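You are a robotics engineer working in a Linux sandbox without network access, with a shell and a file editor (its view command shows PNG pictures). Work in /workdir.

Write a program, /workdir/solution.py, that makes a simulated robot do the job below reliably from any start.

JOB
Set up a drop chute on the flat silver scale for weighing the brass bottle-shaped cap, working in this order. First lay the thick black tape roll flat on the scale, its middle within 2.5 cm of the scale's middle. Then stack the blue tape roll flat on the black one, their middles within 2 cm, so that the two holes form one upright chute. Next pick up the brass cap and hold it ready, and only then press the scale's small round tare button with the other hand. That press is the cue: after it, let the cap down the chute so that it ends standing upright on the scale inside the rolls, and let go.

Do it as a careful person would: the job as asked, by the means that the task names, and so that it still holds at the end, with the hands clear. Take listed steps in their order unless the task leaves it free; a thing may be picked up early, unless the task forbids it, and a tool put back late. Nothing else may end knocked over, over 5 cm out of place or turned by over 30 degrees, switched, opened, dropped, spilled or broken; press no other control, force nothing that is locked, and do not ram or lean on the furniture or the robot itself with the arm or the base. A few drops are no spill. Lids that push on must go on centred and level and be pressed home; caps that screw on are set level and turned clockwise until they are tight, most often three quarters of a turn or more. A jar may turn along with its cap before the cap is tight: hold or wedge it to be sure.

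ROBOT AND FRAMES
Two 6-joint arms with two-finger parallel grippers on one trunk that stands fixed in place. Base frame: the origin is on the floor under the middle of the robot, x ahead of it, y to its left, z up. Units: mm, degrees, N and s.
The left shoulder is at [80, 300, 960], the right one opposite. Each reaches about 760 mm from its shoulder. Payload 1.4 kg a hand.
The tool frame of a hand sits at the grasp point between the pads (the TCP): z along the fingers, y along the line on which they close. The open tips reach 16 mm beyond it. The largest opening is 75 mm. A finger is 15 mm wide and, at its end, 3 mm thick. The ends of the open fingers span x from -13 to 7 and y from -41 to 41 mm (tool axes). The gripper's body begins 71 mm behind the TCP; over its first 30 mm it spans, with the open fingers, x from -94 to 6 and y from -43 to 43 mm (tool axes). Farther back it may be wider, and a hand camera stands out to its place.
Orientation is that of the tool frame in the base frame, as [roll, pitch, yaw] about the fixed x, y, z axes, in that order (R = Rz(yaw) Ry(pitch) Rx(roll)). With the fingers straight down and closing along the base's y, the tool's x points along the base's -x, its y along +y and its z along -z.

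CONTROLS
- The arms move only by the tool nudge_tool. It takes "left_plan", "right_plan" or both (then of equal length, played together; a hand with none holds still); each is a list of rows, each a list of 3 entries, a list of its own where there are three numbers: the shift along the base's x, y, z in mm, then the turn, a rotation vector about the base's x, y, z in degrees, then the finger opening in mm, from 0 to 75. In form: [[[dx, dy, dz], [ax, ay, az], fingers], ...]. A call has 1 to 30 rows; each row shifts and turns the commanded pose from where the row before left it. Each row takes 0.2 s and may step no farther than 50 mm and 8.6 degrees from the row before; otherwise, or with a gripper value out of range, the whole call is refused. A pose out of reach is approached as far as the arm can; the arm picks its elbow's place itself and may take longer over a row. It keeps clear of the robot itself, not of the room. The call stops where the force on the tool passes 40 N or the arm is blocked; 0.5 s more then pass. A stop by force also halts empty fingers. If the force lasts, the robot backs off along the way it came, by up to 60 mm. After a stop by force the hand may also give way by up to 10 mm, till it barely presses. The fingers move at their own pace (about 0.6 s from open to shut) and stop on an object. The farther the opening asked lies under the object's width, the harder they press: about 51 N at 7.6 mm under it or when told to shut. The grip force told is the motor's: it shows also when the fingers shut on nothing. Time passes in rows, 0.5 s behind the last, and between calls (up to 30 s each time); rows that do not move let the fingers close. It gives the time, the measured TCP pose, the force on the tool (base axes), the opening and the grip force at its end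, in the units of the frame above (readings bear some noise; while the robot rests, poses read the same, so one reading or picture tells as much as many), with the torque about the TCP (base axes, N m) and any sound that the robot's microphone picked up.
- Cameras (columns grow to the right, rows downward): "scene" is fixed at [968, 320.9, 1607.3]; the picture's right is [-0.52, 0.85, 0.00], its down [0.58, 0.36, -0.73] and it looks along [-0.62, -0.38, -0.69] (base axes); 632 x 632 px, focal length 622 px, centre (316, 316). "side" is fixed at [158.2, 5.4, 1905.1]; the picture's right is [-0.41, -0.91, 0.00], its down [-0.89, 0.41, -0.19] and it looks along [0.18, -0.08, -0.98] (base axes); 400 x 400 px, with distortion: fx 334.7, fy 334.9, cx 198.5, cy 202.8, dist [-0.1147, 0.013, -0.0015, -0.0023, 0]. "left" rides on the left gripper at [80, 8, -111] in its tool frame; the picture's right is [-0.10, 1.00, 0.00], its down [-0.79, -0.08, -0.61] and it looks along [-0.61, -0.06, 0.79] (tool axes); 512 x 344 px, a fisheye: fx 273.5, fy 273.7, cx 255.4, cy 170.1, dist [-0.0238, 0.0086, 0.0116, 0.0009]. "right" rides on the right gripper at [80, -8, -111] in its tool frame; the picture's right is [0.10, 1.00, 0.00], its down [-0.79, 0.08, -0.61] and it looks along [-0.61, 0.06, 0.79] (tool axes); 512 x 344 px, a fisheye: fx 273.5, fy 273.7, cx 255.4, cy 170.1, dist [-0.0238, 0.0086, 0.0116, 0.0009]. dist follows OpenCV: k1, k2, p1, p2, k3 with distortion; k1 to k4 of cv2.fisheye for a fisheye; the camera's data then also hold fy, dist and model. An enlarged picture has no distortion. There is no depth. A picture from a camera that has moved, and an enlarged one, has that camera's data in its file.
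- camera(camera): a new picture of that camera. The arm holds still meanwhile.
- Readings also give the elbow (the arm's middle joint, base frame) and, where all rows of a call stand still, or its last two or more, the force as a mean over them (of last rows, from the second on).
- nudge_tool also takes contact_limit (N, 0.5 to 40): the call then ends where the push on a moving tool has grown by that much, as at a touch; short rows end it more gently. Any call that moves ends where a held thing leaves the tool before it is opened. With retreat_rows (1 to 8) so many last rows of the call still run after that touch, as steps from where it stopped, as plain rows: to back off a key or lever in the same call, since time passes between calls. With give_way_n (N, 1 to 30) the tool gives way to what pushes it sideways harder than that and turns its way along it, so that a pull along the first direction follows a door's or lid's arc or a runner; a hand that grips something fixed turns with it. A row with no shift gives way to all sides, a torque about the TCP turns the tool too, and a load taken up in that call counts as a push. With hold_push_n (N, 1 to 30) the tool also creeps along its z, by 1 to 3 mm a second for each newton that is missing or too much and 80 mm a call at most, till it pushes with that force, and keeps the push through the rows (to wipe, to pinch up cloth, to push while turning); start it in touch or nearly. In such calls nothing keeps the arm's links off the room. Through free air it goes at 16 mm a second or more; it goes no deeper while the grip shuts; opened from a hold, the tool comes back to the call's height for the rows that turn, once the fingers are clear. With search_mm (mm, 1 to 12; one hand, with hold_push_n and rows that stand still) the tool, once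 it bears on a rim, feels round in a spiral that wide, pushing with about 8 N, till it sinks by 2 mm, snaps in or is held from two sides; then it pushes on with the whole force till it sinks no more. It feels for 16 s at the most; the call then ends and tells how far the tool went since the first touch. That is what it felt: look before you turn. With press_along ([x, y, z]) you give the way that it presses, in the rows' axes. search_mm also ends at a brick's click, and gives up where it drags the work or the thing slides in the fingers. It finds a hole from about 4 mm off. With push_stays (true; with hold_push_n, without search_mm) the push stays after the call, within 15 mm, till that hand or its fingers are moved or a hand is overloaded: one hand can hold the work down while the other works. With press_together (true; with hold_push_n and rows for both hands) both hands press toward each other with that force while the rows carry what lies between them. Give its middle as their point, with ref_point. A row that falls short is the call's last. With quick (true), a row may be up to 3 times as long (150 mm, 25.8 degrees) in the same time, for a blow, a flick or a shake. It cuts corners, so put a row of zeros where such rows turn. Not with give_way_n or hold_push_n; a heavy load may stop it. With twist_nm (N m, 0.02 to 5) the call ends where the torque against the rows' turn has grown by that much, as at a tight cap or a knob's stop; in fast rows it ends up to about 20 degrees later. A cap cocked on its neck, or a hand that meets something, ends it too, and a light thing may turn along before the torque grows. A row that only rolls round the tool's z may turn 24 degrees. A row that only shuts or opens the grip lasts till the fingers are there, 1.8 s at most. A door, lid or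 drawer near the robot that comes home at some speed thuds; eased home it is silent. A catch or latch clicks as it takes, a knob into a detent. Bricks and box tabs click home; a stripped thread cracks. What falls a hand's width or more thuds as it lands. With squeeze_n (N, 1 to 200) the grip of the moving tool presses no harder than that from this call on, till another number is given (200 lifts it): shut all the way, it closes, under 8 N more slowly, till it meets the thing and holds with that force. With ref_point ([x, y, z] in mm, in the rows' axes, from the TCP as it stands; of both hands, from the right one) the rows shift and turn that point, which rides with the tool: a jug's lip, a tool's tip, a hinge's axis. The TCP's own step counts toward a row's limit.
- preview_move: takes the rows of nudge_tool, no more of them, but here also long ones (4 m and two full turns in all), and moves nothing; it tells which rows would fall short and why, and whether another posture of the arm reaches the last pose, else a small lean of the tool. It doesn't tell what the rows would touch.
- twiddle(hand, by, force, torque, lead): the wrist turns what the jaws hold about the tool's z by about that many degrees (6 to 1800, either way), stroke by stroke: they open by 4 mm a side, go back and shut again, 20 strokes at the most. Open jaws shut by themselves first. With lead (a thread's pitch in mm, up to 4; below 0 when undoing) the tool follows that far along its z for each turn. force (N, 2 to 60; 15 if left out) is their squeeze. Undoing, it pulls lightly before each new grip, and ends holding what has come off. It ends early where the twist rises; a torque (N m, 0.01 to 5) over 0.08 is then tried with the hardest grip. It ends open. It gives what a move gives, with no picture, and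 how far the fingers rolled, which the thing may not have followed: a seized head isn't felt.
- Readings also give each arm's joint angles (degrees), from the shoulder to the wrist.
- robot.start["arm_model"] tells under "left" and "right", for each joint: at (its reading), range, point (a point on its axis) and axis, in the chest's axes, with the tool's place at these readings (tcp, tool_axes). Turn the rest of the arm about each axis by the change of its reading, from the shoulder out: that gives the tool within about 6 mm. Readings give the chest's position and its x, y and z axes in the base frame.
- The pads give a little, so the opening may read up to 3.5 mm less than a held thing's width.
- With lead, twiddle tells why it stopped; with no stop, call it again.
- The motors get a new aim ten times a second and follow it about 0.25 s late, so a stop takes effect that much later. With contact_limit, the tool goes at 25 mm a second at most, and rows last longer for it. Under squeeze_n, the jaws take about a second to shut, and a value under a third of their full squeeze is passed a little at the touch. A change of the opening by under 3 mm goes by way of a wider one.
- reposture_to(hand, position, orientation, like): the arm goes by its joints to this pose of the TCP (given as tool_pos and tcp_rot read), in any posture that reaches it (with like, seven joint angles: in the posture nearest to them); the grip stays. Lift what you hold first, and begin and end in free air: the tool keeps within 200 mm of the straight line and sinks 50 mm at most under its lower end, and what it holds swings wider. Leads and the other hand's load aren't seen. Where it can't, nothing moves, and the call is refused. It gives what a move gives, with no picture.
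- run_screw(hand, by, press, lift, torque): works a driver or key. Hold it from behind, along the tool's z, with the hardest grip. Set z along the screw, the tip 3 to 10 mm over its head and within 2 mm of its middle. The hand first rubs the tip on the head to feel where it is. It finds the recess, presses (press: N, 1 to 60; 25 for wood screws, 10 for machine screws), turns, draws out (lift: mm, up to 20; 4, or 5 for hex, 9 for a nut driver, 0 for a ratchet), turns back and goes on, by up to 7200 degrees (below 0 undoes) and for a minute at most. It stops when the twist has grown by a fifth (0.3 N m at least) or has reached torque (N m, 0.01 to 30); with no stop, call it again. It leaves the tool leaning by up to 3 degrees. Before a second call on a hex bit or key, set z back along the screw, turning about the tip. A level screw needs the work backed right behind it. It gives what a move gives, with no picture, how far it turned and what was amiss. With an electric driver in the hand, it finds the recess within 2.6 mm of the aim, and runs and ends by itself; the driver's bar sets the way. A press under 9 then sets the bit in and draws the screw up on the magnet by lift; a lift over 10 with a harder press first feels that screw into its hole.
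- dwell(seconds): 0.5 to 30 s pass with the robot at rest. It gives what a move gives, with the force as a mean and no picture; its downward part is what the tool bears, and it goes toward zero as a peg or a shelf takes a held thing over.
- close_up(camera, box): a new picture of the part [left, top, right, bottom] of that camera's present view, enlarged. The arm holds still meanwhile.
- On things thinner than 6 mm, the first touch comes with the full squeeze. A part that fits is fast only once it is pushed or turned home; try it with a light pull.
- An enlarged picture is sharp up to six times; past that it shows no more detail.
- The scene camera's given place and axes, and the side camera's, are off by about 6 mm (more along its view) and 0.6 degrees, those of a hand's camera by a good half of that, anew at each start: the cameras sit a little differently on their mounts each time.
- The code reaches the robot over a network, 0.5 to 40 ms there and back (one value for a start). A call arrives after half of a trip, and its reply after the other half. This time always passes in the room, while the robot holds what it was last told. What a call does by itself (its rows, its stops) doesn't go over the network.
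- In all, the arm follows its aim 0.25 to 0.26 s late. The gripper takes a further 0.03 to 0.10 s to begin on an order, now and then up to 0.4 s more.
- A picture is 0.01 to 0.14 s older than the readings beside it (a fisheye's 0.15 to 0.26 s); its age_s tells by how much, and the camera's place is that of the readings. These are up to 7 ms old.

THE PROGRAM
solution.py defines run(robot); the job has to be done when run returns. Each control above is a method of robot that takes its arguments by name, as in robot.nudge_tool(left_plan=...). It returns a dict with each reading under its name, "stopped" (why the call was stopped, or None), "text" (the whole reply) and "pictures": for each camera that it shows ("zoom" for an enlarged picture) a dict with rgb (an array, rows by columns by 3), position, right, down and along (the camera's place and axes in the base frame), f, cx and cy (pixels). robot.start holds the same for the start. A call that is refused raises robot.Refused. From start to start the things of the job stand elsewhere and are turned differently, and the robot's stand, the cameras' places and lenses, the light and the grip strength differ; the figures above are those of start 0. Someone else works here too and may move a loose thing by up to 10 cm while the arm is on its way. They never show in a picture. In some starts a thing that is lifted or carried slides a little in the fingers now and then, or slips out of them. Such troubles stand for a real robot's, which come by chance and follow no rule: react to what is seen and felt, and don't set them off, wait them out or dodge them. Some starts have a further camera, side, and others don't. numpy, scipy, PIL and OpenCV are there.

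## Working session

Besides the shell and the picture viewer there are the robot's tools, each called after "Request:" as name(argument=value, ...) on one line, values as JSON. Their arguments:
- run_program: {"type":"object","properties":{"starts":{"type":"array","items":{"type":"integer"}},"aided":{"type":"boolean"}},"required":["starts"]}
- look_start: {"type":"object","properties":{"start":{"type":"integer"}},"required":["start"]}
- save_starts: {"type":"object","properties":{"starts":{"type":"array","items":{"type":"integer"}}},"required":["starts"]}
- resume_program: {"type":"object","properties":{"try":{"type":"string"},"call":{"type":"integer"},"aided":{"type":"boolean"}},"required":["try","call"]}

Start 0 reads:
t: 0.0
left_tool_pos: [305.6, 302.5, 1033.2]
left_tcp_rot: [179.6, 0.0, 180.0]
left_wrist_force: [-0.6, -0.2, -1.1]
left_ft_torque: [-0.02, 0.03, -0.02]
left_width: 75.0
left_gripper_force: 0.0
left_joint angles: [-0.3, 4.8, 0.0, 87.4, 87.8, 90.4, -0.3]
left_elbow: [102.0, 299.9, 1223.2]
right_tool_pos: [236.8, -460.3, 1033.6]
right_tcp_rot: [179.6, -0.1, 179.7]
right_wrist_force: [-0.3, 0.1, -0.2]
right_ft_torque: [0.03, 0.0, -0.05]
right_width: 75.0
right_gripper_force: 0.1
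right_joint angles: [-36.2, 1.5, 0.0, 90.9, 88.0, 89.7, -35.9]
right_elbow: [82.0, -315.9, 1223.9]
chest position: [0.0, 0.2, 959.9]
chest axes: [[1.0, 0.0, 0.0], [0.0, 1.0, 0.0], [0.0, 0.0, 1.0]]
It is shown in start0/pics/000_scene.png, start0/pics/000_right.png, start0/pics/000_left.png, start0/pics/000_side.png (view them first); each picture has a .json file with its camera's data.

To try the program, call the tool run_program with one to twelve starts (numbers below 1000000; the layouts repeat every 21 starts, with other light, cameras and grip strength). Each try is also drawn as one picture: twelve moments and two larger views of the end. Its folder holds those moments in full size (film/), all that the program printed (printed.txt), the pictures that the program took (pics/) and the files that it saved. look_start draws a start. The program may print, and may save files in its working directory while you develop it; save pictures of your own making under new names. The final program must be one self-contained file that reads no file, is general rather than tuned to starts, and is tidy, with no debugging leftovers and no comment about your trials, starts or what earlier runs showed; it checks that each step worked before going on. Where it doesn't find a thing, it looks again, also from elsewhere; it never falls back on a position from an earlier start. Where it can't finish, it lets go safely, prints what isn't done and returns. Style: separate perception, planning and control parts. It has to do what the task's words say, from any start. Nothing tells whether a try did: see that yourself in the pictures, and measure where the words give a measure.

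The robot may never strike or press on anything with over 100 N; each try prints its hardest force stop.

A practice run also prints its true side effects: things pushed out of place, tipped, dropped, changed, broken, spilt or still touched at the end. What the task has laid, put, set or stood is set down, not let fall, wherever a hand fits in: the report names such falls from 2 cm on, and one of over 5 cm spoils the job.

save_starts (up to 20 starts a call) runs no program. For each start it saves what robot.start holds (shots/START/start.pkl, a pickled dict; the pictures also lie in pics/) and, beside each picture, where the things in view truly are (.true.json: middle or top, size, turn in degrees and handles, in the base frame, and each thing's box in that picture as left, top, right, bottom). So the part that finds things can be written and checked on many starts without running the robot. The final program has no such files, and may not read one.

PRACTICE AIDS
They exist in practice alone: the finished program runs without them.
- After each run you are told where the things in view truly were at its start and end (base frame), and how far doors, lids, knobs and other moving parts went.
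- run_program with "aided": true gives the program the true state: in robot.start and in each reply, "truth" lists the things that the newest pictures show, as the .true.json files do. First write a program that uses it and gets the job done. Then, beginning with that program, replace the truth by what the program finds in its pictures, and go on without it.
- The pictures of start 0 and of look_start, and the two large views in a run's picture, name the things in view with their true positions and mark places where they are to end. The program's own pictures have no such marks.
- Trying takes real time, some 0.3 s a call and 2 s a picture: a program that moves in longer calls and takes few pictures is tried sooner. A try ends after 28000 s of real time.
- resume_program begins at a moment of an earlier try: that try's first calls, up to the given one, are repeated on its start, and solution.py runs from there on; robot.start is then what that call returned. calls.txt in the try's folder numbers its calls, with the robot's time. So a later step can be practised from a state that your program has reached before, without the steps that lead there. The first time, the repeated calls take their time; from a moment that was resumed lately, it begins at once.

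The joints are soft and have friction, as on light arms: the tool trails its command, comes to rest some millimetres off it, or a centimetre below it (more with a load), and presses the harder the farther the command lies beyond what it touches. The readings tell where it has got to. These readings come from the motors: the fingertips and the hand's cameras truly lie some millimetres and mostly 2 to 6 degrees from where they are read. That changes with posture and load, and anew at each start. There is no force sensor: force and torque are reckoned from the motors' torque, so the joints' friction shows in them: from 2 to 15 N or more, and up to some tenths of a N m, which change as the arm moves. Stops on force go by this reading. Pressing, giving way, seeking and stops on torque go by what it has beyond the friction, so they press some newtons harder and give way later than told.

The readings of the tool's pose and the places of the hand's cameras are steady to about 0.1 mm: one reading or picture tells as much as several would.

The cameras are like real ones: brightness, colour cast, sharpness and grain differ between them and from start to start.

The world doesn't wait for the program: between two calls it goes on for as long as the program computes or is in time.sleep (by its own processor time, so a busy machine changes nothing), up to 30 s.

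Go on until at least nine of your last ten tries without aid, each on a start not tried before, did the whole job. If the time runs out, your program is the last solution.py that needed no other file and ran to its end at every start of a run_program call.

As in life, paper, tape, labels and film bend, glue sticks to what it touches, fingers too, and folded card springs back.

```bash
cd /workdir; ls -laR . | head -50; for f in start0/pics/*.json; do echo $f; cat $f; echo; done; nproc; free -g; python3 -c "import cv2, scipy, numpy, sys; print(cv2.__version__, scipy.__version__, numpy.__version__, sys.version)"; pip list 2>/dev/null
```

```text
.:
total 16
drwxr-xr-x  4 agent agent 4096 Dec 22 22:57 .
drwxr-xr-x 22 root  root  4096 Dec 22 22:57 ..
drwxr-xr-x  2 agent agent 4096 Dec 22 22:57 pics
drwxr-xr-x  3 agent agent 4096 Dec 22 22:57 start0

./pics:
total 8
drwxr-xr-x 2 agent agent 4096 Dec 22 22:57 .
drwxr-xr-x 4 agent agent 4096 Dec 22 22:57 ..

./start0:
total 12
drwxr-xr-x 3 agent agent 4096 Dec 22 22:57 .
drwxr-xr-x 4 agent agent 4096 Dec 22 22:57 ..
drwxr-xr-x 2 agent agent 4096 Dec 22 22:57 pics

./start0/pics:
total 1244
drwxr-xr-x 2 agent agent   4096 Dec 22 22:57 .
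drwxr-xr-x 3 agent agent   4096 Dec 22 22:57 ..
-rw-r--r-- 1 agent agent    272 Jan  1  1970 000_left.json
-rw-r--r-- 1 agent agent 283171 Jan  1  1970 000_left.png
-rw-r--r-- 1 agent agent    272 Jan  1  1970 000_right.json
-rw-r--r-- 1 agent agent 208663 Jan  1  1970 000_right.png
-rw-r--r-- 1 agent agent    194 Jan  1  1970 000_scene.json
-rw-r--r-- 1 agent agent 511619 Jan  1  1970 000_scene.png
-rw-r--r-- 1 agent agent    273 Jan  1  1970 000_side.json
-rw-r--r-- 1 agent agent 238541 Jan  1  1970 000_side.png
start0/pics/000_left.json
{"position": [225.8, 308.9, 1144.4], "right": [0.0971, 0.9953, 0.0069], "down": [0.7872, -0.0811, 0.6114], "along": [0.609, -0.0539, -0.7914], "f": 273.5, "cx": 255.4, "cy": 170.1, "fy": 273.7, "dist": [-0.0238, 0.0086, 0.0116, 0.0009], "model": "fisheye", "age_s": 0.204}
start0/pics/000_right.json
{"position": [156.6, -468.6, 1144.0], "right": [-0.0933, 0.9956, 0.007], "down": [0.7881, 0.0694, 0.6117], "along": [0.6084, 0.0626, -0.7912], "f": 273.5, "cx": 255.4, "cy": 170.1, "fy": 273.7, "dist": [-0.0238, 0.0086, 0.0116, 0.0009], "model": "fisheye", "age_s": 0.197}
start0/pics/000_scene.json
{"position": [968.0, 320.9, 1607.3], "right": [-0.524, 0.8517, 0.0], "down": [0.5835, 0.3589, -0.7285], "along": [-0.6205, -0.3817, -0.685], "f": 621.7, "cx": 316.0, "cy": 316.0, "age_s": 0.108}
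start0/pics/000_side.json
{"position": [158.2, 5.4, 1905.1], "right": [-0.4133, -0.9106, 0.0], "down": [-0.8933, 0.4055, -0.1941], "along": [0.1767, -0.0802, -0.981], "f": 334.7, "cx": 198.5, "cy": 202.8, "fy": 334.9, "dist": [-0.1147, 0.013, -0.0015, -0.0023, 0], "model": "radial", "age_s": 0.088}
2
               total        used        free      shared  buff/cache   available
Mem:               3           0           3           0           0           3
Swap:              0           0           0
4.12.0 1.16.1 2.3.5 3.13.15 (main, Aug  5 2026, 12:25:43) [GCC 15.3.0]
```

View /workdir/start0/pics/000_scene.png

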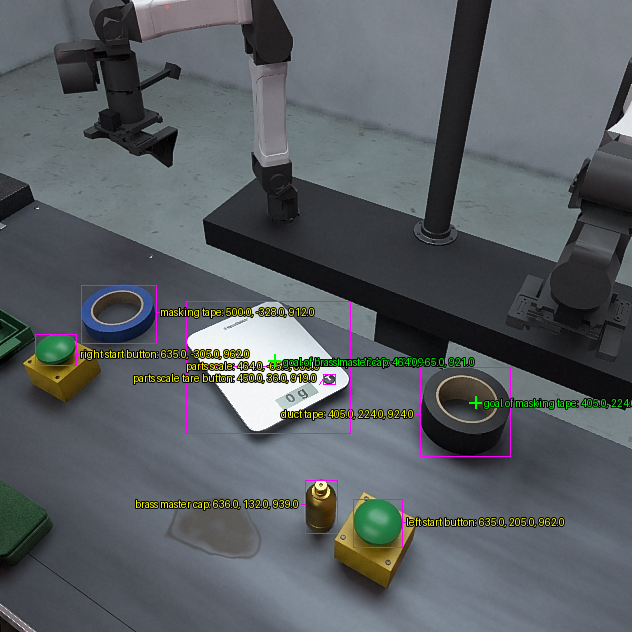

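View /workdir/start0/pics/000_right.png

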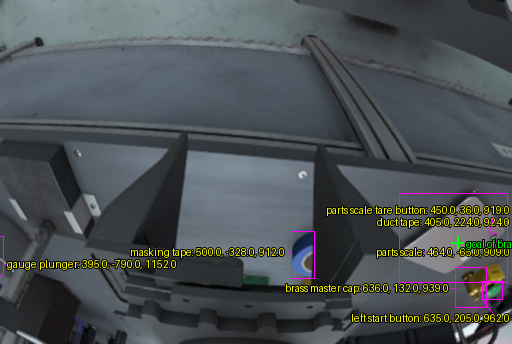

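View /workdir/start0/pics/000_left.png

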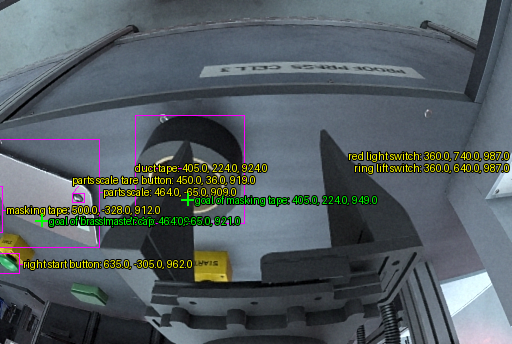

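View /workdir/start0/pics/000_side.png

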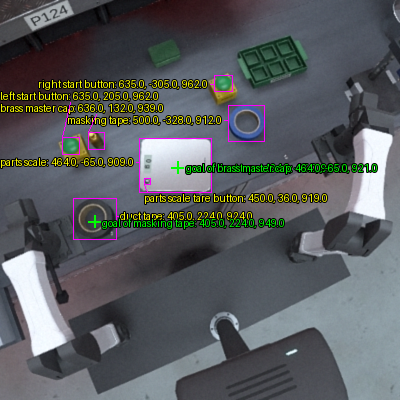

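Request:
save_starts(starts=[0,1,2,3,4,5,6,7,8,9,10,11,12,13,14,15,16,17,18,19])

```text
shots/0: start.pkl, pics/000_scene.true.json, pics/000_right.true.json, pics/000_left.true.json, pics/000_side.true.json
shots/1: start.pkl, pics/000_scene.true.json, pics/000_right.true.json, pics/000_left.true.json, pics/000_side.true.json
shots/2: start.pkl, pics/000_scene.true.json, pics/000_right.true.json, pics/000_left.true.json, pics/000_side.true.json
shots/3: start.pkl, pics/000_scene.true.json, pics/000_right.true.json, pics/000_left.true.json, pics/000_side.true.json
shots/4: start.pkl, pics/000_scene.true.json, pics/000_right.true.json, pics/000_left.true.json, pics/000_side.true.json
shots/5: start.pkl, pics/000_scene.true.json, pics/000_right.true.json, pics/000_left.true.json, pics/000_side.true.json
shots/6: start.pkl, pics/000_scene.true.json, pics/000_right.true.json, pics/000_left.true.json, pics/000_side.true.json
shots/7: start.pkl, pics/000_scene.true.json, pics/000_right.true.json, pics/000_left.true.json, pics/000_side.true.json
shots/8: start.pkl, pics/000_scene.true.json, pics/000_right.true.json, pics/000_left.true.json, pics/000_side.true.json
shots/9: start.pkl, pics/000_scene.true.json, pics/000_right.true.json, pics/000_left.true.json, pics/000_side.true.json
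shots/10: start.pkl, pics/000_scene.true.json, pics/000_right.true.json, pics/000_left.true.json, pics/000_side.true.json
shots/11: start.pkl, pics/000_scene.true.json, pics/000_right.true.json, pics/000_left.true.json, pics/000_side.true.json
shots/12: start.pkl, pics/000_scene.true.json, pics/000_right.true.json, pics/000_left.true.json, pics/000_side.true.json
shots/13: start.pkl, pics/000_scene.true.json, pics/000_right.true.json, pics/000_left.true.json, pics/000_side.true.json
shots/14: start.pkl, pics/000_scene.true.json, pics/000_right.true.json, pics/000_left.true.json, pics/000_side.true.json
shots/15: start.pkl, pics/000_scene.true.json, pics/000_right.true.json, pics/000_left.true.json, pics/000_side.true.json
shots/16: start.pkl, pics/000_scene.true.json, pics/000_right.true.json, pics/000_left.true.json, pics/000_side.true.json
shots/17: start.pkl, pics/000_scene.true.json, pics/000_right.true.json, pics/000_left.true.json, pics/000_side.true.json
shots/18: start.pkl, pics/000_scene.true.json, pics/000_right.true.json, pics/000_left.true.json, pics/000_side.true.json
shots/19: start.pkl, pics/000_scene.true.json, pics/000_right.true.json, pics/000_left.true.json, pics/000_side.true.json
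```

```bash
cd /workdir; ls -R shots/0 shots/1; cat shots/0/pics/000_scene.true.json; echo; cat shots/0/pics/000_side.true.json; python3 -c "
import pickle
d=pickle.load(open('shots/0/start.pkl','rb'))
for k,v in d.items():
    if k=='pictures':
        for c,p in v.items(): print(c,{a:(b if a!='rgb' else b.shape) for a,b in p.items()})
    else: print(k,repr(v))
"
```

```text
shots/0:
pics
start.pkl

shots/0/pics:
000_left.json
000_left.png
000_left.true.json
000_right.json
000_right.png
000_right.true.json
000_scene.json
000_scene.png
000_scene.true.json
000_side.json
000_side.png
000_side.true.json

shots/1:
pics
start.pkl

shots/1/pics:
000_left.json
000_left.png
000_left.true.json
000_right.json
000_right.png
000_right.true.json
000_scene.json
000_scene.png
000_scene.true.json
000_side.json
000_side.png
000_side.true.json
{"time_s": 0.0, "things": [{"name": "duct tape", "centre": [405.0, 224.0, 924.0], "size": [115.0, 115.0, 48.0], "yaw": 127.0, "tilt": 0, "foot_top_z": [900.0, 948.0], "box": [420, 367, 510, 456]}, {"name": "parts scale", "centre": [464.0, -65.0, 909.0], "size": [170.0, 220.0, 18.0], "yaw": 155.0, "tilt": 0, "foot_top_z": [900.0, 918.0], "box": [186, 301, 350, 433]}, {"name": "masking tape", "centre": [500.0, -328.0, 912.0], "size": [112.0, 112.0, 25.0], "yaw": 108.0, "tilt": 0, "foot_top_z": [900.0, 925.0], "box": [81, 285, 156, 343]}, {"name": "brass master cap", "centre": [636.0, 132.0, 939.0], "size": [37.0, 36.0, 78.0], "yaw": -125.0, "tilt": 0, "foot_top_z": [900.0, 978.0], "box": [305, 480, 337, 533]}, {"name": "parts scale tare button", "centre": [450.0, 36.0, 919.0], "handles": [[450.0, 36.0, 921.0]], "moves": "slides", "axis": [0.0, 0.0, -1.0], "now": -0.0, "shut_open": [0.0, 2.0], "box": [323, 374, 335, 384]}, {"name": "ring lift switch",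 "centre": [360.0, 640.0, 987.0], "handles": [[360.0, 640.0, 994.0]], "moves": "turns", "axis": [0.0, 0.0, -1.0], "pivot": [360.0, 640.0, 975.0], "now": 0.0, "shut_open": [0.0, 60.0]}, {"name": "left start button", "centre": [635.0, 205.0, 962.0], "handles": [[635.0, 205.0, 975.0]], "moves": "slides", "axis": [0.0, 0.0, -1.0], "now": -0.0, "shut_open": [0.0, 4.0], "box": [353, 499, 402, 547]}, {"name": "gauge plunger", "centre": [395.0, -790.0, 1152.0], "handles": [[395.0, -790.0, 1202.0]], "moves": "slides", "axis": [0.0, 0.0, -1.0], "now": -0.0, "shut_open": [0.0, 32.0]}, {"name": "right start button", "centre": [635.0, -305.0, 962.0], "handles": [[635.0, -305.0, 975.0]], "moves": "slides", "axis": [0.0, 0.0, -1.0], "now": -0.0, "shut_open": [0.0, 4.0], "box": [35, 334, 76, 365]}, {"name": "red light switch", "centre": [360.0, 740.0, 987.0], "handles": [[360.0, 740.0, 994.0]], "moves": "turns", "axis": [0.0, 0.0, -1.0], "pivot": [360.0, 740.0, 975.0], "now": 60.0, "shut_open": [0.0, 60.0]}]}
{"time_s": 0.0, "things": [{"name": "duct tape", "centre": [405.0, 224.0, 924.0], "size": [115.0, 115.0, 48.0], "yaw": 127.0, "tilt": 0, "foot_top_z": [900.0, 948.0], "box": [73, 198, 116, 239]}, {"name": "parts scale", "centre": [464.0, -65.0, 909.0], "size": [170.0, 220.0, 18.0], "yaw": 155.0, "tilt": 0, "foot_top_z": [900.0, 918.0], "box": [139, 138, 211, 192]}, {"name": "masking tape", "centre": [500.0, -328.0, 912.0], "size": [112.0, 112.0, 25.0], "yaw": 108.0, "tilt": 0, "foot_top_z": [900.0, 925.0], "box": [228, 105, 264, 141]}, {"name": "brass master cap", "centre": [636.0, 132.0, 939.0], "size": [37.0, 36.0, 78.0], "yaw": -125.0, "tilt": 0, "foot_top_z": [900.0, 978.0], "box": [88, 132, 104, 149]}, {"name": "parts scale tare button", "centre": [450.0, 36.0, 919.0], "handles":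 [[450.0, 36.0, 921.0]], "moves": "slides", "axis": [0.0, 0.0, -1.0], "now": -0.0, "shut_open": [0.0, 2.0], "box": [144, 178, 150, 184]}, {"name": "ring lift switch", "centre": [360.0, 640.0, 987.0], "handles": [[360.0, 640.0, 994.0]], "moves": "turns", "axis": [0.0, 0.0, -1.0], "pivot": [360.0, 640.0, 975.0], "now": 0.0, "shut_open": [0.0, 60.0]}, {"name": "left start button", "centre": [635.0, 205.0, 962.0], "handles": [[635.0, 205.0, 975.0]], "moves": "slides", "axis": [0.0, 0.0, -1.0], "now": -0.0, "shut_open": [0.0, 4.0], "box": [62, 137, 79, 154]}, {"name": "gauge plunger", "centre": [395.0, -790.0, 1152.0], "handles": [[395.0, -790.0, 1202.0]], "moves": "slides", "axis": [0.0, 0.0, -1.0], "now": -0.0, "shut_open": [0.0, 32.0]}, {"name": "right start button", "centre": [635.0, -305.0, 962.0], "handles": [[635.0, -305.0, 975.0]], "moves": "slides", "axis": [0.0, 0.0, -1.0], "now": -0.0, "shut_open": [0.0, 4.0], "box": [214, 75, 232, 91]}, {"name": "red light switch", "centre": [360.0, 740.0, 987.0], "handles": [[360.0, 740.0, 994.0]], "moves": "turns", "axis": [0.0, 0.0, -1.0], "pivot": [360.0, 740.0, 975.0], "now": 60.0, "shut_open": [0.0, 60.0]}]}stopped None
text 't: 0.0\nleft_tool_pos: [305.6, 302.5, 1033.2]\nleft_tcp_rot: [179.6, 0.0, 180.0]\nleft_wrist_force: [-0.6, -0.2, -1.1]\nleft_ft_torque: [-0.02, 0.03, -0.02]\nleft_width: 75.0\nleft_gripper_force: 0.0\nleft_joint angles: [-0.3, 4.8, 0.0, 87.4, 87.8, 90.4, -0.3]\nleft_elbow: [102.0, 299.9, 1223.2]\nright_tool_pos: [236.8, -460.3, 1033.6]\nright_tcp_rot: [179.6, -0.1, 179.7]\nright_wrist_force: [-0.3, 0.1, -0.2]\nright_ft_torque: [0.03, 0.0, -0.05]\nright_width: 75.0\nright_gripper_force: 0.1\nright_joint angles: [-36.2, 1.5, 0.0, 90.9, 88.0, 89.7, -35.9]\nright_elbow: [82.0, -315.9, 1223.9]\nchest position: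 [0.0, 0.2, 959.9]\nchest axes: [[1.0, 0.0, 0.0], [0.0, 1.0, 0.0], [0.0, 0.0, 1.0]]'
t 0.0
left_tool_pos [305.6, 302.5, 1033.2]
left_tcp_rot [179.6, 0.0, 180.0]
left_wrist_force [-0.6, -0.2, -1.1]
left_ft_torque [-0.02, 0.03, -0.02]
left_width 75.0
left_gripper_force 0.0
left_joint angles [-0.3, 4.8, 0.0, 87.4, 87.8, 90.4, -0.3]
left_elbow [102.0, 299.9, 1223.2]
right_tool_pos [236.8, -460.3, 1033.6]
right_tcp_rot [179.6, -0.1, 179.7]
right_wrist_force [-0.3, 0.1, -0.2]
right_ft_torque [0.03, 0.0, -0.05]
right_width 75.0
right_gripper_force 0.1
right_joint angles [-36.2, 1.5, 0.0, 90.9, 88.0, 89.7, -35.9]
right_elbow [82.0, -315.9, 1223.9]
chest position [0.0, 0.2, 959.9]
chest axes [[1.0, 0.0, 0.0], [0.0, 1.0, 0.0], [0.0, 0.0, 1.0]]
scene {'position': array([ 968. ,  320.9, 1607.3]), 'right': array([-0.524 ,  0.8517,  0.    ]), 'down': array([ 0.5835,  0.3589, -0.7285]), 'along': array([-0.6205, -0.3817, -0.685 ]), 'f': 621.7, 'cx': 316.0, 'cy': 316.0, 'age_s': 0.108, 'rgb': (632, 632, 3)}
right {'position': array([ 156.6, -468.6, 1144. ]), 'right': array([-0.0933,  0.9956,  0.007 ]), 'down': array([0.7881, 0.0694, 0.6117]), 'along': array([ 0.6084,  0.0626, -0.7912]), 'f': 273.5, 'cx': 255.4, 'cy': 170.1, 'fy': 273.7, 'dist': array([-0.0238,  0.0086,  0.0116,  0.0009]), 'model': 'fisheye', 'age_s': 0.197, 'rgb': (344, 512, 3)}
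left {'position': array([ 225.8,  308.9, 1144.4]), 'right': array([0.0971, 0.9953, 0.0069]), 'down': array([ 0.7872, -0.0811,  0.6114]), 'along': array([ 0.609 , -0.0539, -0.7914]), 'f': 273.5, 'cx': 255.4, 'cy': 170.1, 'fy': 273.7, 'dist': array([-0.0238,  0.0086,  0.0116,  0.0009]), 'model': 'fisheye', 'age_s': 0.204, 'rgb': (344, 512, 3)}
side {'position': array([ 158.2,    5.4, 1905.1]), 'right': array([-0.4133, -0.9106,  0.    ]), 'down': array([-0.8933,  0.4055, -0.1941]), 'along': array([ 0.1767, -0.0802, -0.981 ]), 'f': 334.7, 'cx': 198.5, 'cy': 202.8, 'fy': 334.9, 'dist': array([-0.1147,  0.013 , -0.0015, -0.0023,  0.    ]), 'model': 'radial', 'age_s': 0.088, 'rgb': (400, 400, 3)}
arm_model {'left': {'at': [-0.26, 4.85, 0.0, 87.42, 87.76, 90.39, -0.29], 'range': [[-148.0, 173.0], [-88.0, 118.0], [0.0, 0.0], [2.0, 175.0], [-88.0, 88.0], [2.0, 178.0], [-118.0, 118.0]], 'point': [[60.0, 300.0, -40.9], [80.0, 300.1, 0.0], [80.0, 300.1, 0.0], [102.3, 300.2, 263.1], [349.5, 301.3, 313.3], [388.9, 301.5, 239.3], [349.4, 301.6, 204.0]], 'axis': [[0.0, 0.0, -1.0], [-0.0045, 1.0, 0.0], [0.0, 0.0, 0.0], [-0.0045, 1.0, 0.0], [-0.0045, 1.0, 0.0], [1.0, 0.0045, -0.0004], [0.0005, -0.0068, 1.0]], 'slides': [False, False, False, False, False, False, False], 'tcp': [305.4, 302.5, 73.1], 'tool_axes': [[-1.0, 0.0005, 0.0005], [0.0005, 1.0, 0.0068], [-0.0005, 0.0068, -1.0]]}, 'right': {'at': [-36.18, 1.49, 0.0, 90.87, 87.95, 89.72, -35.89], 'range': [[-148.0, 173.0], [-88.0, 118.0], [0.0, 0.0], [2.0, 175.0], [-88.0, 88.0], [2.0, 178.0], [-118.0, 118.0]], 'point': [[60.0, -300.0, -40.9], [76.2, -311.8, 0.0], [76.2, -311.8, 0.0], [81.7, -315.8, 263.9], [281.2, -461.8, 313.8], [312.8, -484.9, 239.6], [280.9, -461.3, 204.5]], 'axis': [[0.0, 0.0, 1.0], [0.5904, 0.8071, 0.0], [0.0, 0.0,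 0.0], [0.5904, 0.8071, 0.0], [0.5904, 0.8071, 0.0], [-0.8071, 0.5904, 0.0053], [-0.0015, 0.007, -1.0]], 'slides': [False, False, False, False, False, False, False], 'tcp': [236.7, -460.2, 73.6], 'tool_axes': [[-1.0, 0.0051, 0.0015], [0.0052, 1.0, 0.007], [-0.0015, 0.007, -1.0]]}}
```

Request:
save_starts(starts=[20,21,22,23,24,25,26,27,28,29,30,31,32,33,34,35,36,37,38,39])

```text
shots/20: start.pkl, pics/000_scene.true.json, pics/000_right.true.json, pics/000_left.true.json, pics/000_side.true.json
shots/21: start.pkl, pics/000_scene.true.json, pics/000_right.true.json, pics/000_left.true.json, pics/000_side.true.json
shots/22: start.pkl, pics/000_scene.true.json, pics/000_right.true.json, pics/000_left.true.json, pics/000_side.true.json
shots/23: start.pkl, pics/000_scene.true.json, pics/000_right.true.json, pics/000_left.true.json, pics/000_side.true.json
shots/24: start.pkl, pics/000_scene.true.json, pics/000_right.true.json, pics/000_left.true.json, pics/000_side.true.json
shots/25: start.pkl, pics/000_scene.true.json, pics/000_right.true.json, pics/000_left.true.json, pics/000_side.true.json
shots/26: start.pkl, pics/000_scene.true.json, pics/000_right.true.json, pics/000_left.true.json, pics/000_side.true.json
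shots/27: start.pkl, pics/000_scene.true.json, pics/000_right.true.json, pics/000_left.true.json, pics/000_side.true.json
shots/28: start.pkl, pics/000_scene.true.json, pics/000_right.true.json, pics/000_left.true.json, pics/000_side.true.json
shots/29: start.pkl, pics/000_scene.true.json, pics/000_right.true.json, pics/000_left.true.json, pics/000_side.true.json
shots/30: start.pkl, pics/000_scene.true.json, pics/000_right.true.json, pics/000_left.true.json, pics/000_side.true.json
shots/31: start.pkl, pics/000_scene.true.json, pics/000_right.true.json, pics/000_left.true.json, pics/000_side.true.json
shots/32: start.pkl, pics/000_scene.true.json, pics/000_right.true.json, pics/000_left.true.json, pics/000_side.true.json
shots/33: start.pkl, pics/000_scene.true.json, pics/000_right.true.json, pics/000_left.true.json, pics/000_side.true.json
shots/34: start.pkl, pics/000_scene.true.json, pics/000_right.true.json, pics/000_left.true.json, pics/000_side.true.json
shots/35: start.pkl, pics/000_scene.true.json, pics/000_right.true.json, pics/000_left.true.json, pics/000_side.true.json
shots/36: start.pkl, pics/000_scene.true.json, pics/000_right.true.json, pics/000_left.true.json, pics/000_side.true.json
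shots/37: start.pkl, pics/000_scene.true.json, pics/000_right.true.json, pics/000_left.true.json, pics/000_side.true.json
shots/38: start.pkl, pics/000_scene.true.json, pics/000_right.true.json, pics/000_left.true.json, pics/000_side.true.json
shots/39: start.pkl, pics/000_scene.true.json, pics/000_right.true.json, pics/000_left.true.json, pics/000_side.true.json
```

```bash
cd /workdir; mkdir -p dev; cat > dev/summ.py <<'E'
import pickle, json, glob, numpy as np
from PIL import Image, ImageDraw
for s in range(40):
    d=pickle.load(open(f'shots/{s}/start.pkl','rb'))
    T={}
    for f in glob.glob(f'shots/{s}/pics/*.true.json'):
        for t in json.load(open(f))['things']: T[t['name']]=t
    o=f"{s:2d} "
    for n in ['duct tape','masking tape','parts scale','brass master cap','parts scale tare button','left start button']:
        t=T.get(n)
        o+= f"{n[:4]} {[int(x) for x in t['centre']]} " if t else f'{n} NONE '
        if t and n=='parts scale': o+=f"yaw {t['yaw']} "
    print(o, list(d['pictures']), d['chest position'])
    if s<22: print('    ',[(n[:4],T[n]['size']) for n in ['duct tape','masking tape','parts scale','brass master cap'] if n in T], d['pictures']['scene']['position'], d['pictures']['scene']['f'], d['pictures']['scene']['rgb'].shape, d['left_tool_pos'], d['right_tool_pos'])
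    ex=set(T)-{'duct tape','masking tape','parts scale','brass master cap','parts scale tare button','left start button','right start button','ring lift switch','gauge plunger','red light switch'}
    if ex: print('   extra',ex)
for k in range(0,24,6):
    im=Image.new('RGB',(632*3,632*2))
    for i in range(6):
        a=Image.fromarray(pickle.load(open(f'shots/{k+i}/start.pkl','rb'))['pictures']['scene']['rgb'])
        ImageDraw.Draw(a).text((5,5),str(k+i),fill=(255,255,0))
        im.paste(a,(632*(i%3),632*(i//3)))
    im.save(f'dev/m{k}.png')
E
python3 dev/summ.py
```

```text
 0 duct [405, 224, 924] mask [500, -328, 912] part [464, -65, 909] yaw 155.0 bras [636, 132, 939] part [450, 36, 919] left [635, 205, 962]  ['scene', 'right', 'left', 'side'] [0.0, 0.2, 959.9]
     [('duct', [115.0, 115.0, 48.0]), ('mask', [112.0, 112.0, 25.0]), ('part', [170.0, 220.0, 18.0]), ('bras', [37.0, 36.0, 78.0])] [ 968.   320.9 1607.3] 621.7 (632, 632, 3) [305.6, 302.5, 1033.2] [236.8, -460.3, 1033.6]
 1 duct [551, 209, 924] mask [525, -161, 912] part [520, 29, 909] yaw -90.0 bras [672, 138, 939] part [434, -26, 919] left [685, 455, 962]  ['scene', 'right', 'left', 'side'] [0.1, -0.1, 960.1]
     [('duct', [115.0, 115.0, 48.0]), ('mask', [112.0, 112.0, 25.0]), ('part', [170.0, 220.0, 18.0]), ('bras', [37.0, 36.0, 78.0])] [ 709.1 -697.2 1457.4] 828.4 (632, 632, 3) [306.3, 299.2, 884.8] [306.0, -297.6, 884.4]
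   extra {'pocket tray'}
 2 duct [453, 164, 924] mask [516, -300, 912] part [518, -100, 909] yaw -82.0 bras [655, 129, 939] part [440, -166, 919] left [685, 255, 962]  ['scene', 'right', 'left', 'side'] [0.1, 0.0, 959.9]
     [('duct', [115.0, 115.0, 48.0]), ('mask', [112.0, 112.0, 25.0]), ('part', [170.0, 220.0, 18.0]), ('bras', [37.0, 36.0, 78.0])] [ 705.8 -571.  1654.6] 628.1 (632, 632, 3) [306.4, 297.6, 884.4] [302.6, -297.6, 884.4]
   extra {'pocket tray', 'count button'}
 3 duct [522, 449, 924] mask [473, -150, 912] part [487, 117, 909] yaw 175.0 bras [533, 298, 939] part [440, 208, 919] left start button NONE  ['scene', 'right', 'left', 'side'] [0.1, -0.0, 960.1]
     [('duct', [115.0, 115.0, 48.0]), ('mask', [112.0, 112.0, 25.0]), ('part', [170.0, 220.0, 18.0]), ('bras', [37.0, 36.0, 78.0])] [  26.4  666.2 1739.8] 680.9 (632, 632, 3) [181.9, 533.5, 885.6] [306.0, -298.6, 884.4]
   extra {'pocket tray', 'air pressure knob', 'count button', 'park button'}
 4 duct [427, 258, 924] mask [511, -257, 912] part [529, -50, 909] yaw -90.0 bras [618, 110, 939] part [443, -105, 919] left [685, 255, 962]  ['scene', 'right', 'left', 'side'] [-0.2, 0.0, 960.1]
     [('duct', [115.0, 115.0, 48.0]), ('mask', [112.0, 112.0, 25.0]), ('part', [170.0, 220.0, 18.0]), ('bras', [37.0, 36.0, 78.0])] [1155.4  -40.6 1500.2] 663.9 (632, 632, 3) [291.8, 378.1, 884.1] [308.7, -301.1, 884.9]
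   extra {'pocket tray'}
 5 duct [449, 191, 924] mask [436, -211, 912] part [499, 12, 909] yaw -88.0 bras [695, 118, 939] part [415, -46, 919] left [685, 455, 962]  ['scene', 'right', 'left', 'side'] [0.2, 0.1, 959.8]
     [('duct', [115.0, 115.0, 48.0]), ('mask', [112.0, 112.0, 25.0]), ('part', [170.0, 220.0, 18.0]), ('bras', [37.0, 36.0, 78.0])] [ 962.4   91.7 1712.1] 764.5 (632, 632, 3) [306.0, 297.9, 884.8] [305.6, -298.2, 884.4]
   extra {'pocket tray'}
 6 duct [433, 470, 924] mask [389, -147, 912] part [421, 186, 909] yaw 12.0 bras [594, 440, 939] part [493, 113, 919] left [635, 255, 962]  ['scene', 'right', 'left', 'side'] [0.0, -0.1, 959.9]
     [('duct', [115.0, 115.0, 48.0]), ('mask', [112.0, 112.0, 25.0]), ('part', [170.0, 220.0, 18.0]), ('bras', [37.0, 36.0, 78.0])] [1190.1   14.7 1671.7] 519.1 (632, 632, 3) [299.3, 246.1, 1033.4] [236.8, -462.5, 1034.6]
   extra {'count button'}
 7 duct [558, 269, 924] mask [560, -219, 912] part [580, 63, 909] yaw 173.0 bras [709, 326, 939] part [536, 155, 919] left [785, 255, 962]  ['scene', 'right', 'left', 'side'] [-0.0, -0.0, 960.0]
     [('duct', [115.0, 115.0, 48.0]), ('mask', [112.0, 112.0, 25.0]), ('part', [170.0, 220.0, 18.0]), ('bras', [37.0, 36.0, 78.0])] [1138.8  -71.6 1624.2] 610.3 (632, 632, 3) [397.6, 299.7, 884.9] [397.5, -300.6, 884.0]
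   extra {'pocket tray', 'count button'}
 8 duct [543, 279, 924] mask [457, -333, 912] part [536, -17, 909] yaw 16.0 bras [688, 66, 939] part [613, -84, 919] left [635, 205, 962]  ['scene', 'right', 'left', 'side'] [0.1, 0.1, 960.1]
     [('duct', [115.0, 115.0, 48.0]), ('mask', [112.0, 112.0, 25.0]), ('part', [170.0, 220.0, 18.0]), ('bras', [37.0, 36.0, 78.0])] [1113.7   27.4 1732.5] 648.7 (632, 632, 3) [306.2, 302.4, 1033.4] [236.8, -463.6, 1034.6]
   extra {'count button', 'park button'}
 9 duct [514, 382, 924] mask [567, -90, 912] part [542, 138, 909] yaw -158.0 bras [661, 371, 939] part [459, 197, 919] left start button NONE  ['scene', 'right', 'left', 'side'] [0.1, -0.1, 960.1]
     [('duct', [115.0, 115.0, 48.0]), ('mask', [112.0, 112.0, 25.0]), ('part', [170.0, 220.0, 18.0]), ('bras', [37.0, 36.0, 78.0])] [ 297.7 -623.9 1664.4] 859.7 (632, 632, 3) [187.9, 530.6, 886.1] [306.0, -302.3, 884.6]
   extra {'pocket tray', 'park button', 'air pressure knob', 'load button', 'count button', 'lane dial'}
10 duct [497, 145, 924] mask [512, -278, 912] part [564, -95, 909] yaw -76.0 bras [619, 151, 939] part [494, -169, 919] left [685, 255, 962]  ['scene', 'right', 'left', 'side'] [-0.1, 0.0, 960.1]
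     [('duct', [115.0, 115.0, 48.0]), ('mask', [112.0, 112.0, 25.0]), ('part', [170.0, 220.0, 18.0]), ('bras', [37.0, 36.0, 78.0])] [ 701.2  662.4 1508.9] 786.3 (632, 632, 3) [305.7, 300.3, 884.9] [306.9, -299.9, 884.7]
   extra {'pocket tray'}
11 duct [436, 210, 924] mask [527, -296, 912] part [501, -76, 909] yaw -113.0 bras [732, 165, 939] part [400, -94, 919] left [685, 355, 962]  ['scene', 'right', 'left', 'side'] [-0.1, 0.1, 960.0]
     [('duct', [115.0, 115.0, 48.0]), ('mask', [112.0, 112.0, 25.0]), ('part', [170.0, 220.0, 18.0]), ('bras', [37.0, 36.0, 78.0])] [1088.2 -479.9 1487.1] 670.3 (632, 632, 3) [292.7, 378.0, 885.3] [307.0, -299.3, 884.5]
   extra {'pocket tray', 'count button'}
12 duct [476, 373, 924] mask [542, -84, 912] part [495, 107, 909] yaw -178.0 bras [676, 201, 939] part [437, 191, 919] left start button NONE  ['scene', 'right', 'left', 'side'] [-0.1, -0.0, 960.1]
     [('duct', [115.0, 115.0, 48.0]), ('mask', [112.0, 112.0, 25.0]), ('part', [170.0, 220.0, 18.0]), ('bras', [37.0, 36.0, 78.0])] [ -41.5  657.  1682.7] 667.4 (632, 632, 3) [197.5, 525.6, 885.5] [306.6, -300.0, 884.5]
   extra {'pocket tray', 'count button'}
13 duct [534, 384, 924] mask [517, -178, 912] part [411, 35, 909] yaw -178.0 bras [699, 146, 939] part [353, 119, 919] left [635, 405, 962]  ['scene', 'right', 'left', 'side'] [0.0, -0.2, 959.9]
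     [('duct', [115.0, 115.0, 48.0]), ('mask', [112.0, 112.0, 25.0]), ('part', [170.0, 220.0, 18.0]), ('bras', [37.0, 36.0, 78.0])] [1165.8  175.  1742.5] 731.3 (632, 632, 3) [211.4, 512.1, 1033.7] [237.9, -461.2, 1034.0]
   extra {'count button', 'park button'}
14 duct [536, 209, 924] mask [507, -362, 912] part [544, -96, 909] yaw -97.0 bras [582, 45, 939] part [452, -140, 919] left [685, 305, 962]  ['scene', 'right', 'left', 'side'] [-0.1, -0.1, 960.1]
     [('duct', [115.0, 115.0, 48.0]), ('mask', [112.0, 112.0, 25.0]), ('part', [170.0, 220.0, 18.0]), ('bras', [37.0, 36.0, 78.0])] [ 715.   614.9 1572.8] 814.3 (632, 632, 3) [306.3, 297.7, 885.6] [307.1, -301.1, 884.5]
   extra {'pocket tray'}
15 duct [518, 34, 924] mask [556, -446, 912] part [491, -198, 909] yaw -87.0 bras [644, -37, 939] part [408, -257, 919] left [685, 205, 962]  ['scene', 'right', 'left', 'side'] [-0.0, 0.1, 960.0]
     [('duct', [115.0, 115.0, 48.0]), ('mask', [112.0, 112.0, 25.0]), ('part', [170.0, 220.0, 18.0]), ('bras', [37.0, 36.0, 78.0])] [ 788.7  617.6 1501.6] 758.8 (632, 632, 3) [308.6, 298.0, 884.7] [307.9, -300.0, 884.7]
16 duct [610, 198, 924] mask [452, -341, 912] part [482, -77, 909] yaw -127.0 bras [672, -7, 939] part [380, -70, 919] left start button NONE  ['scene', 'right', 'left', 'side'] [0.1, 0.1, 960.1]
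     [('duct', [115.0, 115.0, 48.0]), ('mask', [112.0, 112.0, 25.0]), ('part', [170.0, 220.0, 18.0]), ('bras', [37.0, 36.0, 78.0])] [ 932.9 -363.2 1726.3] 738.4 (632, 632, 3) [302.2, 299.7, 889.1] [302.7, -299.9, 884.4]
   extra {'load button', 'lane dial', 'count button', 'park button'}
17 duct [379, 234, 924] mask [503, -316, 912] part [464, -12, 909] yaw -87.0 bras [682, 45, 939] part [381, -71, 919] left [635, 305, 962]  ['scene', 'right', 'left', 'side'] [0.2, -0.1, 959.9]
     [('duct', [115.0, 115.0, 48.0]), ('mask', [112.0, 112.0, 25.0]), ('part', [170.0, 220.0, 18.0]), ('bras', [37.0, 36.0, 78.0])] [ 806.3 -689.8 1590.7] 685.9 (632, 632, 3) [305.6, 300.2, 1033.1] [237.1, -463.3, 1034.7]
18 duct [555, 302, 924] mask [471, -310, 912] part [574, 51, 909] yaw -29.0 bras [769, 211, 939] part [580, -51, 919] left [685, 255, 962]  ['scene', 'right', 'left', 'side'] [-0.0, 0.0, 960.0]
     [('duct', [115.0, 115.0, 48.0]), ('mask', [112.0, 112.0, 25.0]), ('part', [170.0, 220.0, 18.0]), ('bras', [37.0, 36.0, 78.0])] [ 879.4  466.4 1721.5] 728.5 (632, 632, 3) [307.0, 301.3, 884.5] [309.0, -299.6, 885.0]
   extra {'pocket tray', 'count button'}
19 duct [404, 456, 924] mask [422, -55, 912] part [485, 163, 909] yaw -89.0 bras [583, 364, 939] part [399, 107, 919] left [635, 255, 962]  ['scene', 'right', 'left', 'side'] [-0.0, -0.0, 959.9]
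     [('duct', [115.0, 115.0, 48.0]), ('mask', [112.0, 112.0, 25.0]), ('part', [170.0, 220.0, 18.0]), ('bras', [37.0, 36.0, 78.0])] [ 619.2 -776.8 1565.7] 868.2 (632, 632, 3) [240.1, 463.4, 1034.0] [236.2, -459.2, 1034.6]
   extra {'count button', 'park button'}
20 duct [433, 179, 924] mask [502, -227, 912] part [465, -53, 909] yaw -92.0 bras [650, 94, 939] part [377, -106, 919] left [635, 405, 962]  ['scene', 'right', 'left', 'side'] [-0.0, 0.0, 960.1]
     [('duct', [115.0, 115.0, 48.0]), ('mask', [112.0, 112.0, 25.0]), ('part', [170.0, 220.0, 18.0]), ('bras', [37.0, 36.0, 78.0])] [  38.1  363.7 1720. ] 668.6 (632, 632, 3) [303.4, 302.2, 1033.0] [236.4, -463.5, 1035.0]
21 duct [405, 224, 924] mask [500, -328, 912] part [464, -65, 909] yaw 155.0 bras [636, 132, 939] part [450, 36, 919] left [635, 205, 962]  ['scene', 'right', 'left', 'side'] [0.0, -0.0, 959.8]
     [('duct', [115.0, 115.0, 48.0]), ('mask', [112.0, 112.0, 25.0]), ('part', [170.0, 220.0, 18.0]), ('bras', [37.0, 36.0, 78.0])] [  27.1 -465.4 1758.7] 611.8 (632, 632, 3) [305.0, 300.0, 1033.2] [235.8, -461.4, 1033.7]
   extra {'count button', 'park button'}
22 duct [551, 209, 924] mask [525, -161, 912] part [520, 29, 909] yaw -90.0 bras [672, 138, 939] part [434, -26, 919] left [685, 455, 962]  ['scene', 'right', 'left', 'side'] [-0.0, 0.0, 959.9]
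   extra {'pocket tray'}
23 duct [453, 164, 924] mask [516, -300, 912] part [518, -100, 909] yaw -82.0 bras [655, 129, 939] part [440, -166, 919] left [685, 255, 962]  ['scene', 'right', 'left', 'side'] [0.0, -0.0, 960.0]
   extra {'pocket tray'}
24 duct [522, 449, 924] mask [473, -150, 912] part [487, 117, 909] yaw 175.0 bras [533, 298, 939] part [440, 208, 919] left start button NONE  ['scene', 'right', 'left', 'side'] [-0.2, 0.0, 960.0]
   extra {'pocket tray', 'air pressure knob', 'count button', 'park button'}
25 duct [427, 258, 924] mask [511, -257, 912] part [529, -50, 909] yaw -90.0 bras [618, 110, 939] part [443, -105, 919] left [685, 255, 962]  ['scene', 'right', 'left', 'side'] [-0.1, -0.1, 960.0]
   extra {'pocket tray', 'count button', 'park button'}
26 duct [449, 191, 924] mask [436, -211, 912] part [499, 12, 909] yaw -88.0 bras [695, 118, 939] part [415, -46, 919] left [685, 455, 962]  ['scene', 'right', 'left', 'side'] [-0.0, 0.1, 959.9]
   extra {'pocket tray'}
27 duct [433, 470, 924] mask [389, -147, 912] part [421, 186, 909] yaw 12.0 bras [594, 440, 939] part [493, 113, 919] left start button NONE  ['scene', 'right', 'left', 'side'] [0.2, 0.1, 960.1]
   extra {'pocket tray', 'park button', 'air pressure knob', 'load button', 'count button', 'lane dial'}
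28 duct [558, 269, 924] mask [560, -219, 912] part [580, 63, 909] yaw 173.0 bras [709, 326, 939] part [536, 155, 919] left [785, 255, 962]  ['scene', 'right', 'left', 'side'] [-0.1, -0.1, 960.1]
   extra {'pocket tray', 'count button'}
29 duct [543, 279, 924] mask [457, -333, 912] part [536, -17, 909] yaw 16.0 bras [688, 66, 939] part [613, -84, 919] left [635, 205, 962]  ['scene', 'right', 'left', 'side'] [0.0, 0.2, 960.0]
30 duct [514, 382, 924] mask [567, -90, 912] part [542, 138, 909] yaw -158.0 bras [661, 371, 939] part [459, 197, 919] left start button NONE  ['scene', 'right', 'left', 'side'] [0.1, -0.1, 960.0]
   extra {'pocket tray', 'air pressure knob', 'count button', 'park button'}
31 duct [497, 145, 924] mask [512, -278, 912] part [564, -95, 909] yaw -76.0 bras [619, 151, 939] part [494, -169, 919] left [685, 255, 962]  ['scene', 'right', 'left', 'side'] [0.2, 0.0, 960.0]
   extra {'pocket tray', 'count button'}
32 duct [436, 210, 924] mask [527, -296, 912] part [501, -76, 909] yaw -113.0 bras [732, 165, 939] part [400, -94, 919] left [685, 355, 962]  ['scene', 'right', 'left', 'side'] [0.1, 0.0, 959.9]
   extra {'pocket tray', 'count button'}
33 duct [476, 373, 924] mask [542, -84, 912] part [495, 107, 909] yaw -178.0 bras [676, 201, 939] part [437, 191, 919] left start button NONE  ['scene', 'right', 'left', 'side'] [0.1, -0.1, 960.0]
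   extra {'pocket tray', 'park button', 'load button', 'count button', 'lane dial'}
34 duct [534, 384, 924] mask [517, -178, 912] part [411, 35, 909] yaw -178.0 bras [699, 146, 939] part [353, 119, 919] left [635, 405, 962]  ['scene', 'right', 'left', 'side'] [0.0, 0.1, 959.9]
   extra {'count button', 'park button'}
35 duct [536, 209, 924] mask [507, -362, 912] part [544, -96, 909] yaw -97.0 bras [582, 45, 939] part [452, -140, 919] left [685, 305, 962]  ['scene', 'right', 'left', 'side'] [0.0, 0.1, 959.8]
   extra {'pocket tray'}
36 duct [518, 34, 924] mask [556, -446, 912] part [491, -198, 909] yaw -87.0 bras [644, -37, 939] part [408, -257, 919] left [685, 205, 962]  ['scene', 'right', 'left', 'side'] [-0.1, -0.2, 959.9]
37 duct [610, 198, 924] mask [452, -341, 912] part [482, -77, 909] yaw -127.0 bras [672, -7, 939] part [380, -70, 919] left start button NONE  ['scene', 'right', 'left', 'side'] [0.1, -0.2, 960.0]
   extra {'count button', 'park button'}
38 duct [379, 234, 924] mask [503, -316, 912] part [464, -12, 909] yaw -87.0 bras [682, 45, 939] part [381, -71, 919] left [635, 305, 962]  ['scene', 'right', 'left', 'side'] [0.0, 0.1, 960.1]
   extra {'pocket tray', 'count button'}
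39 duct [555, 302, 924] mask [471, -310, 912] part [574, 51, 909] yaw -29.0 bras [769, 211, 939] part [580, -51, 919] left [685, 255, 962]  ['scene', 'right', 'left', 'side'] [0.0, 0.1, 959.9]
   extra {'pocket tray'}
```

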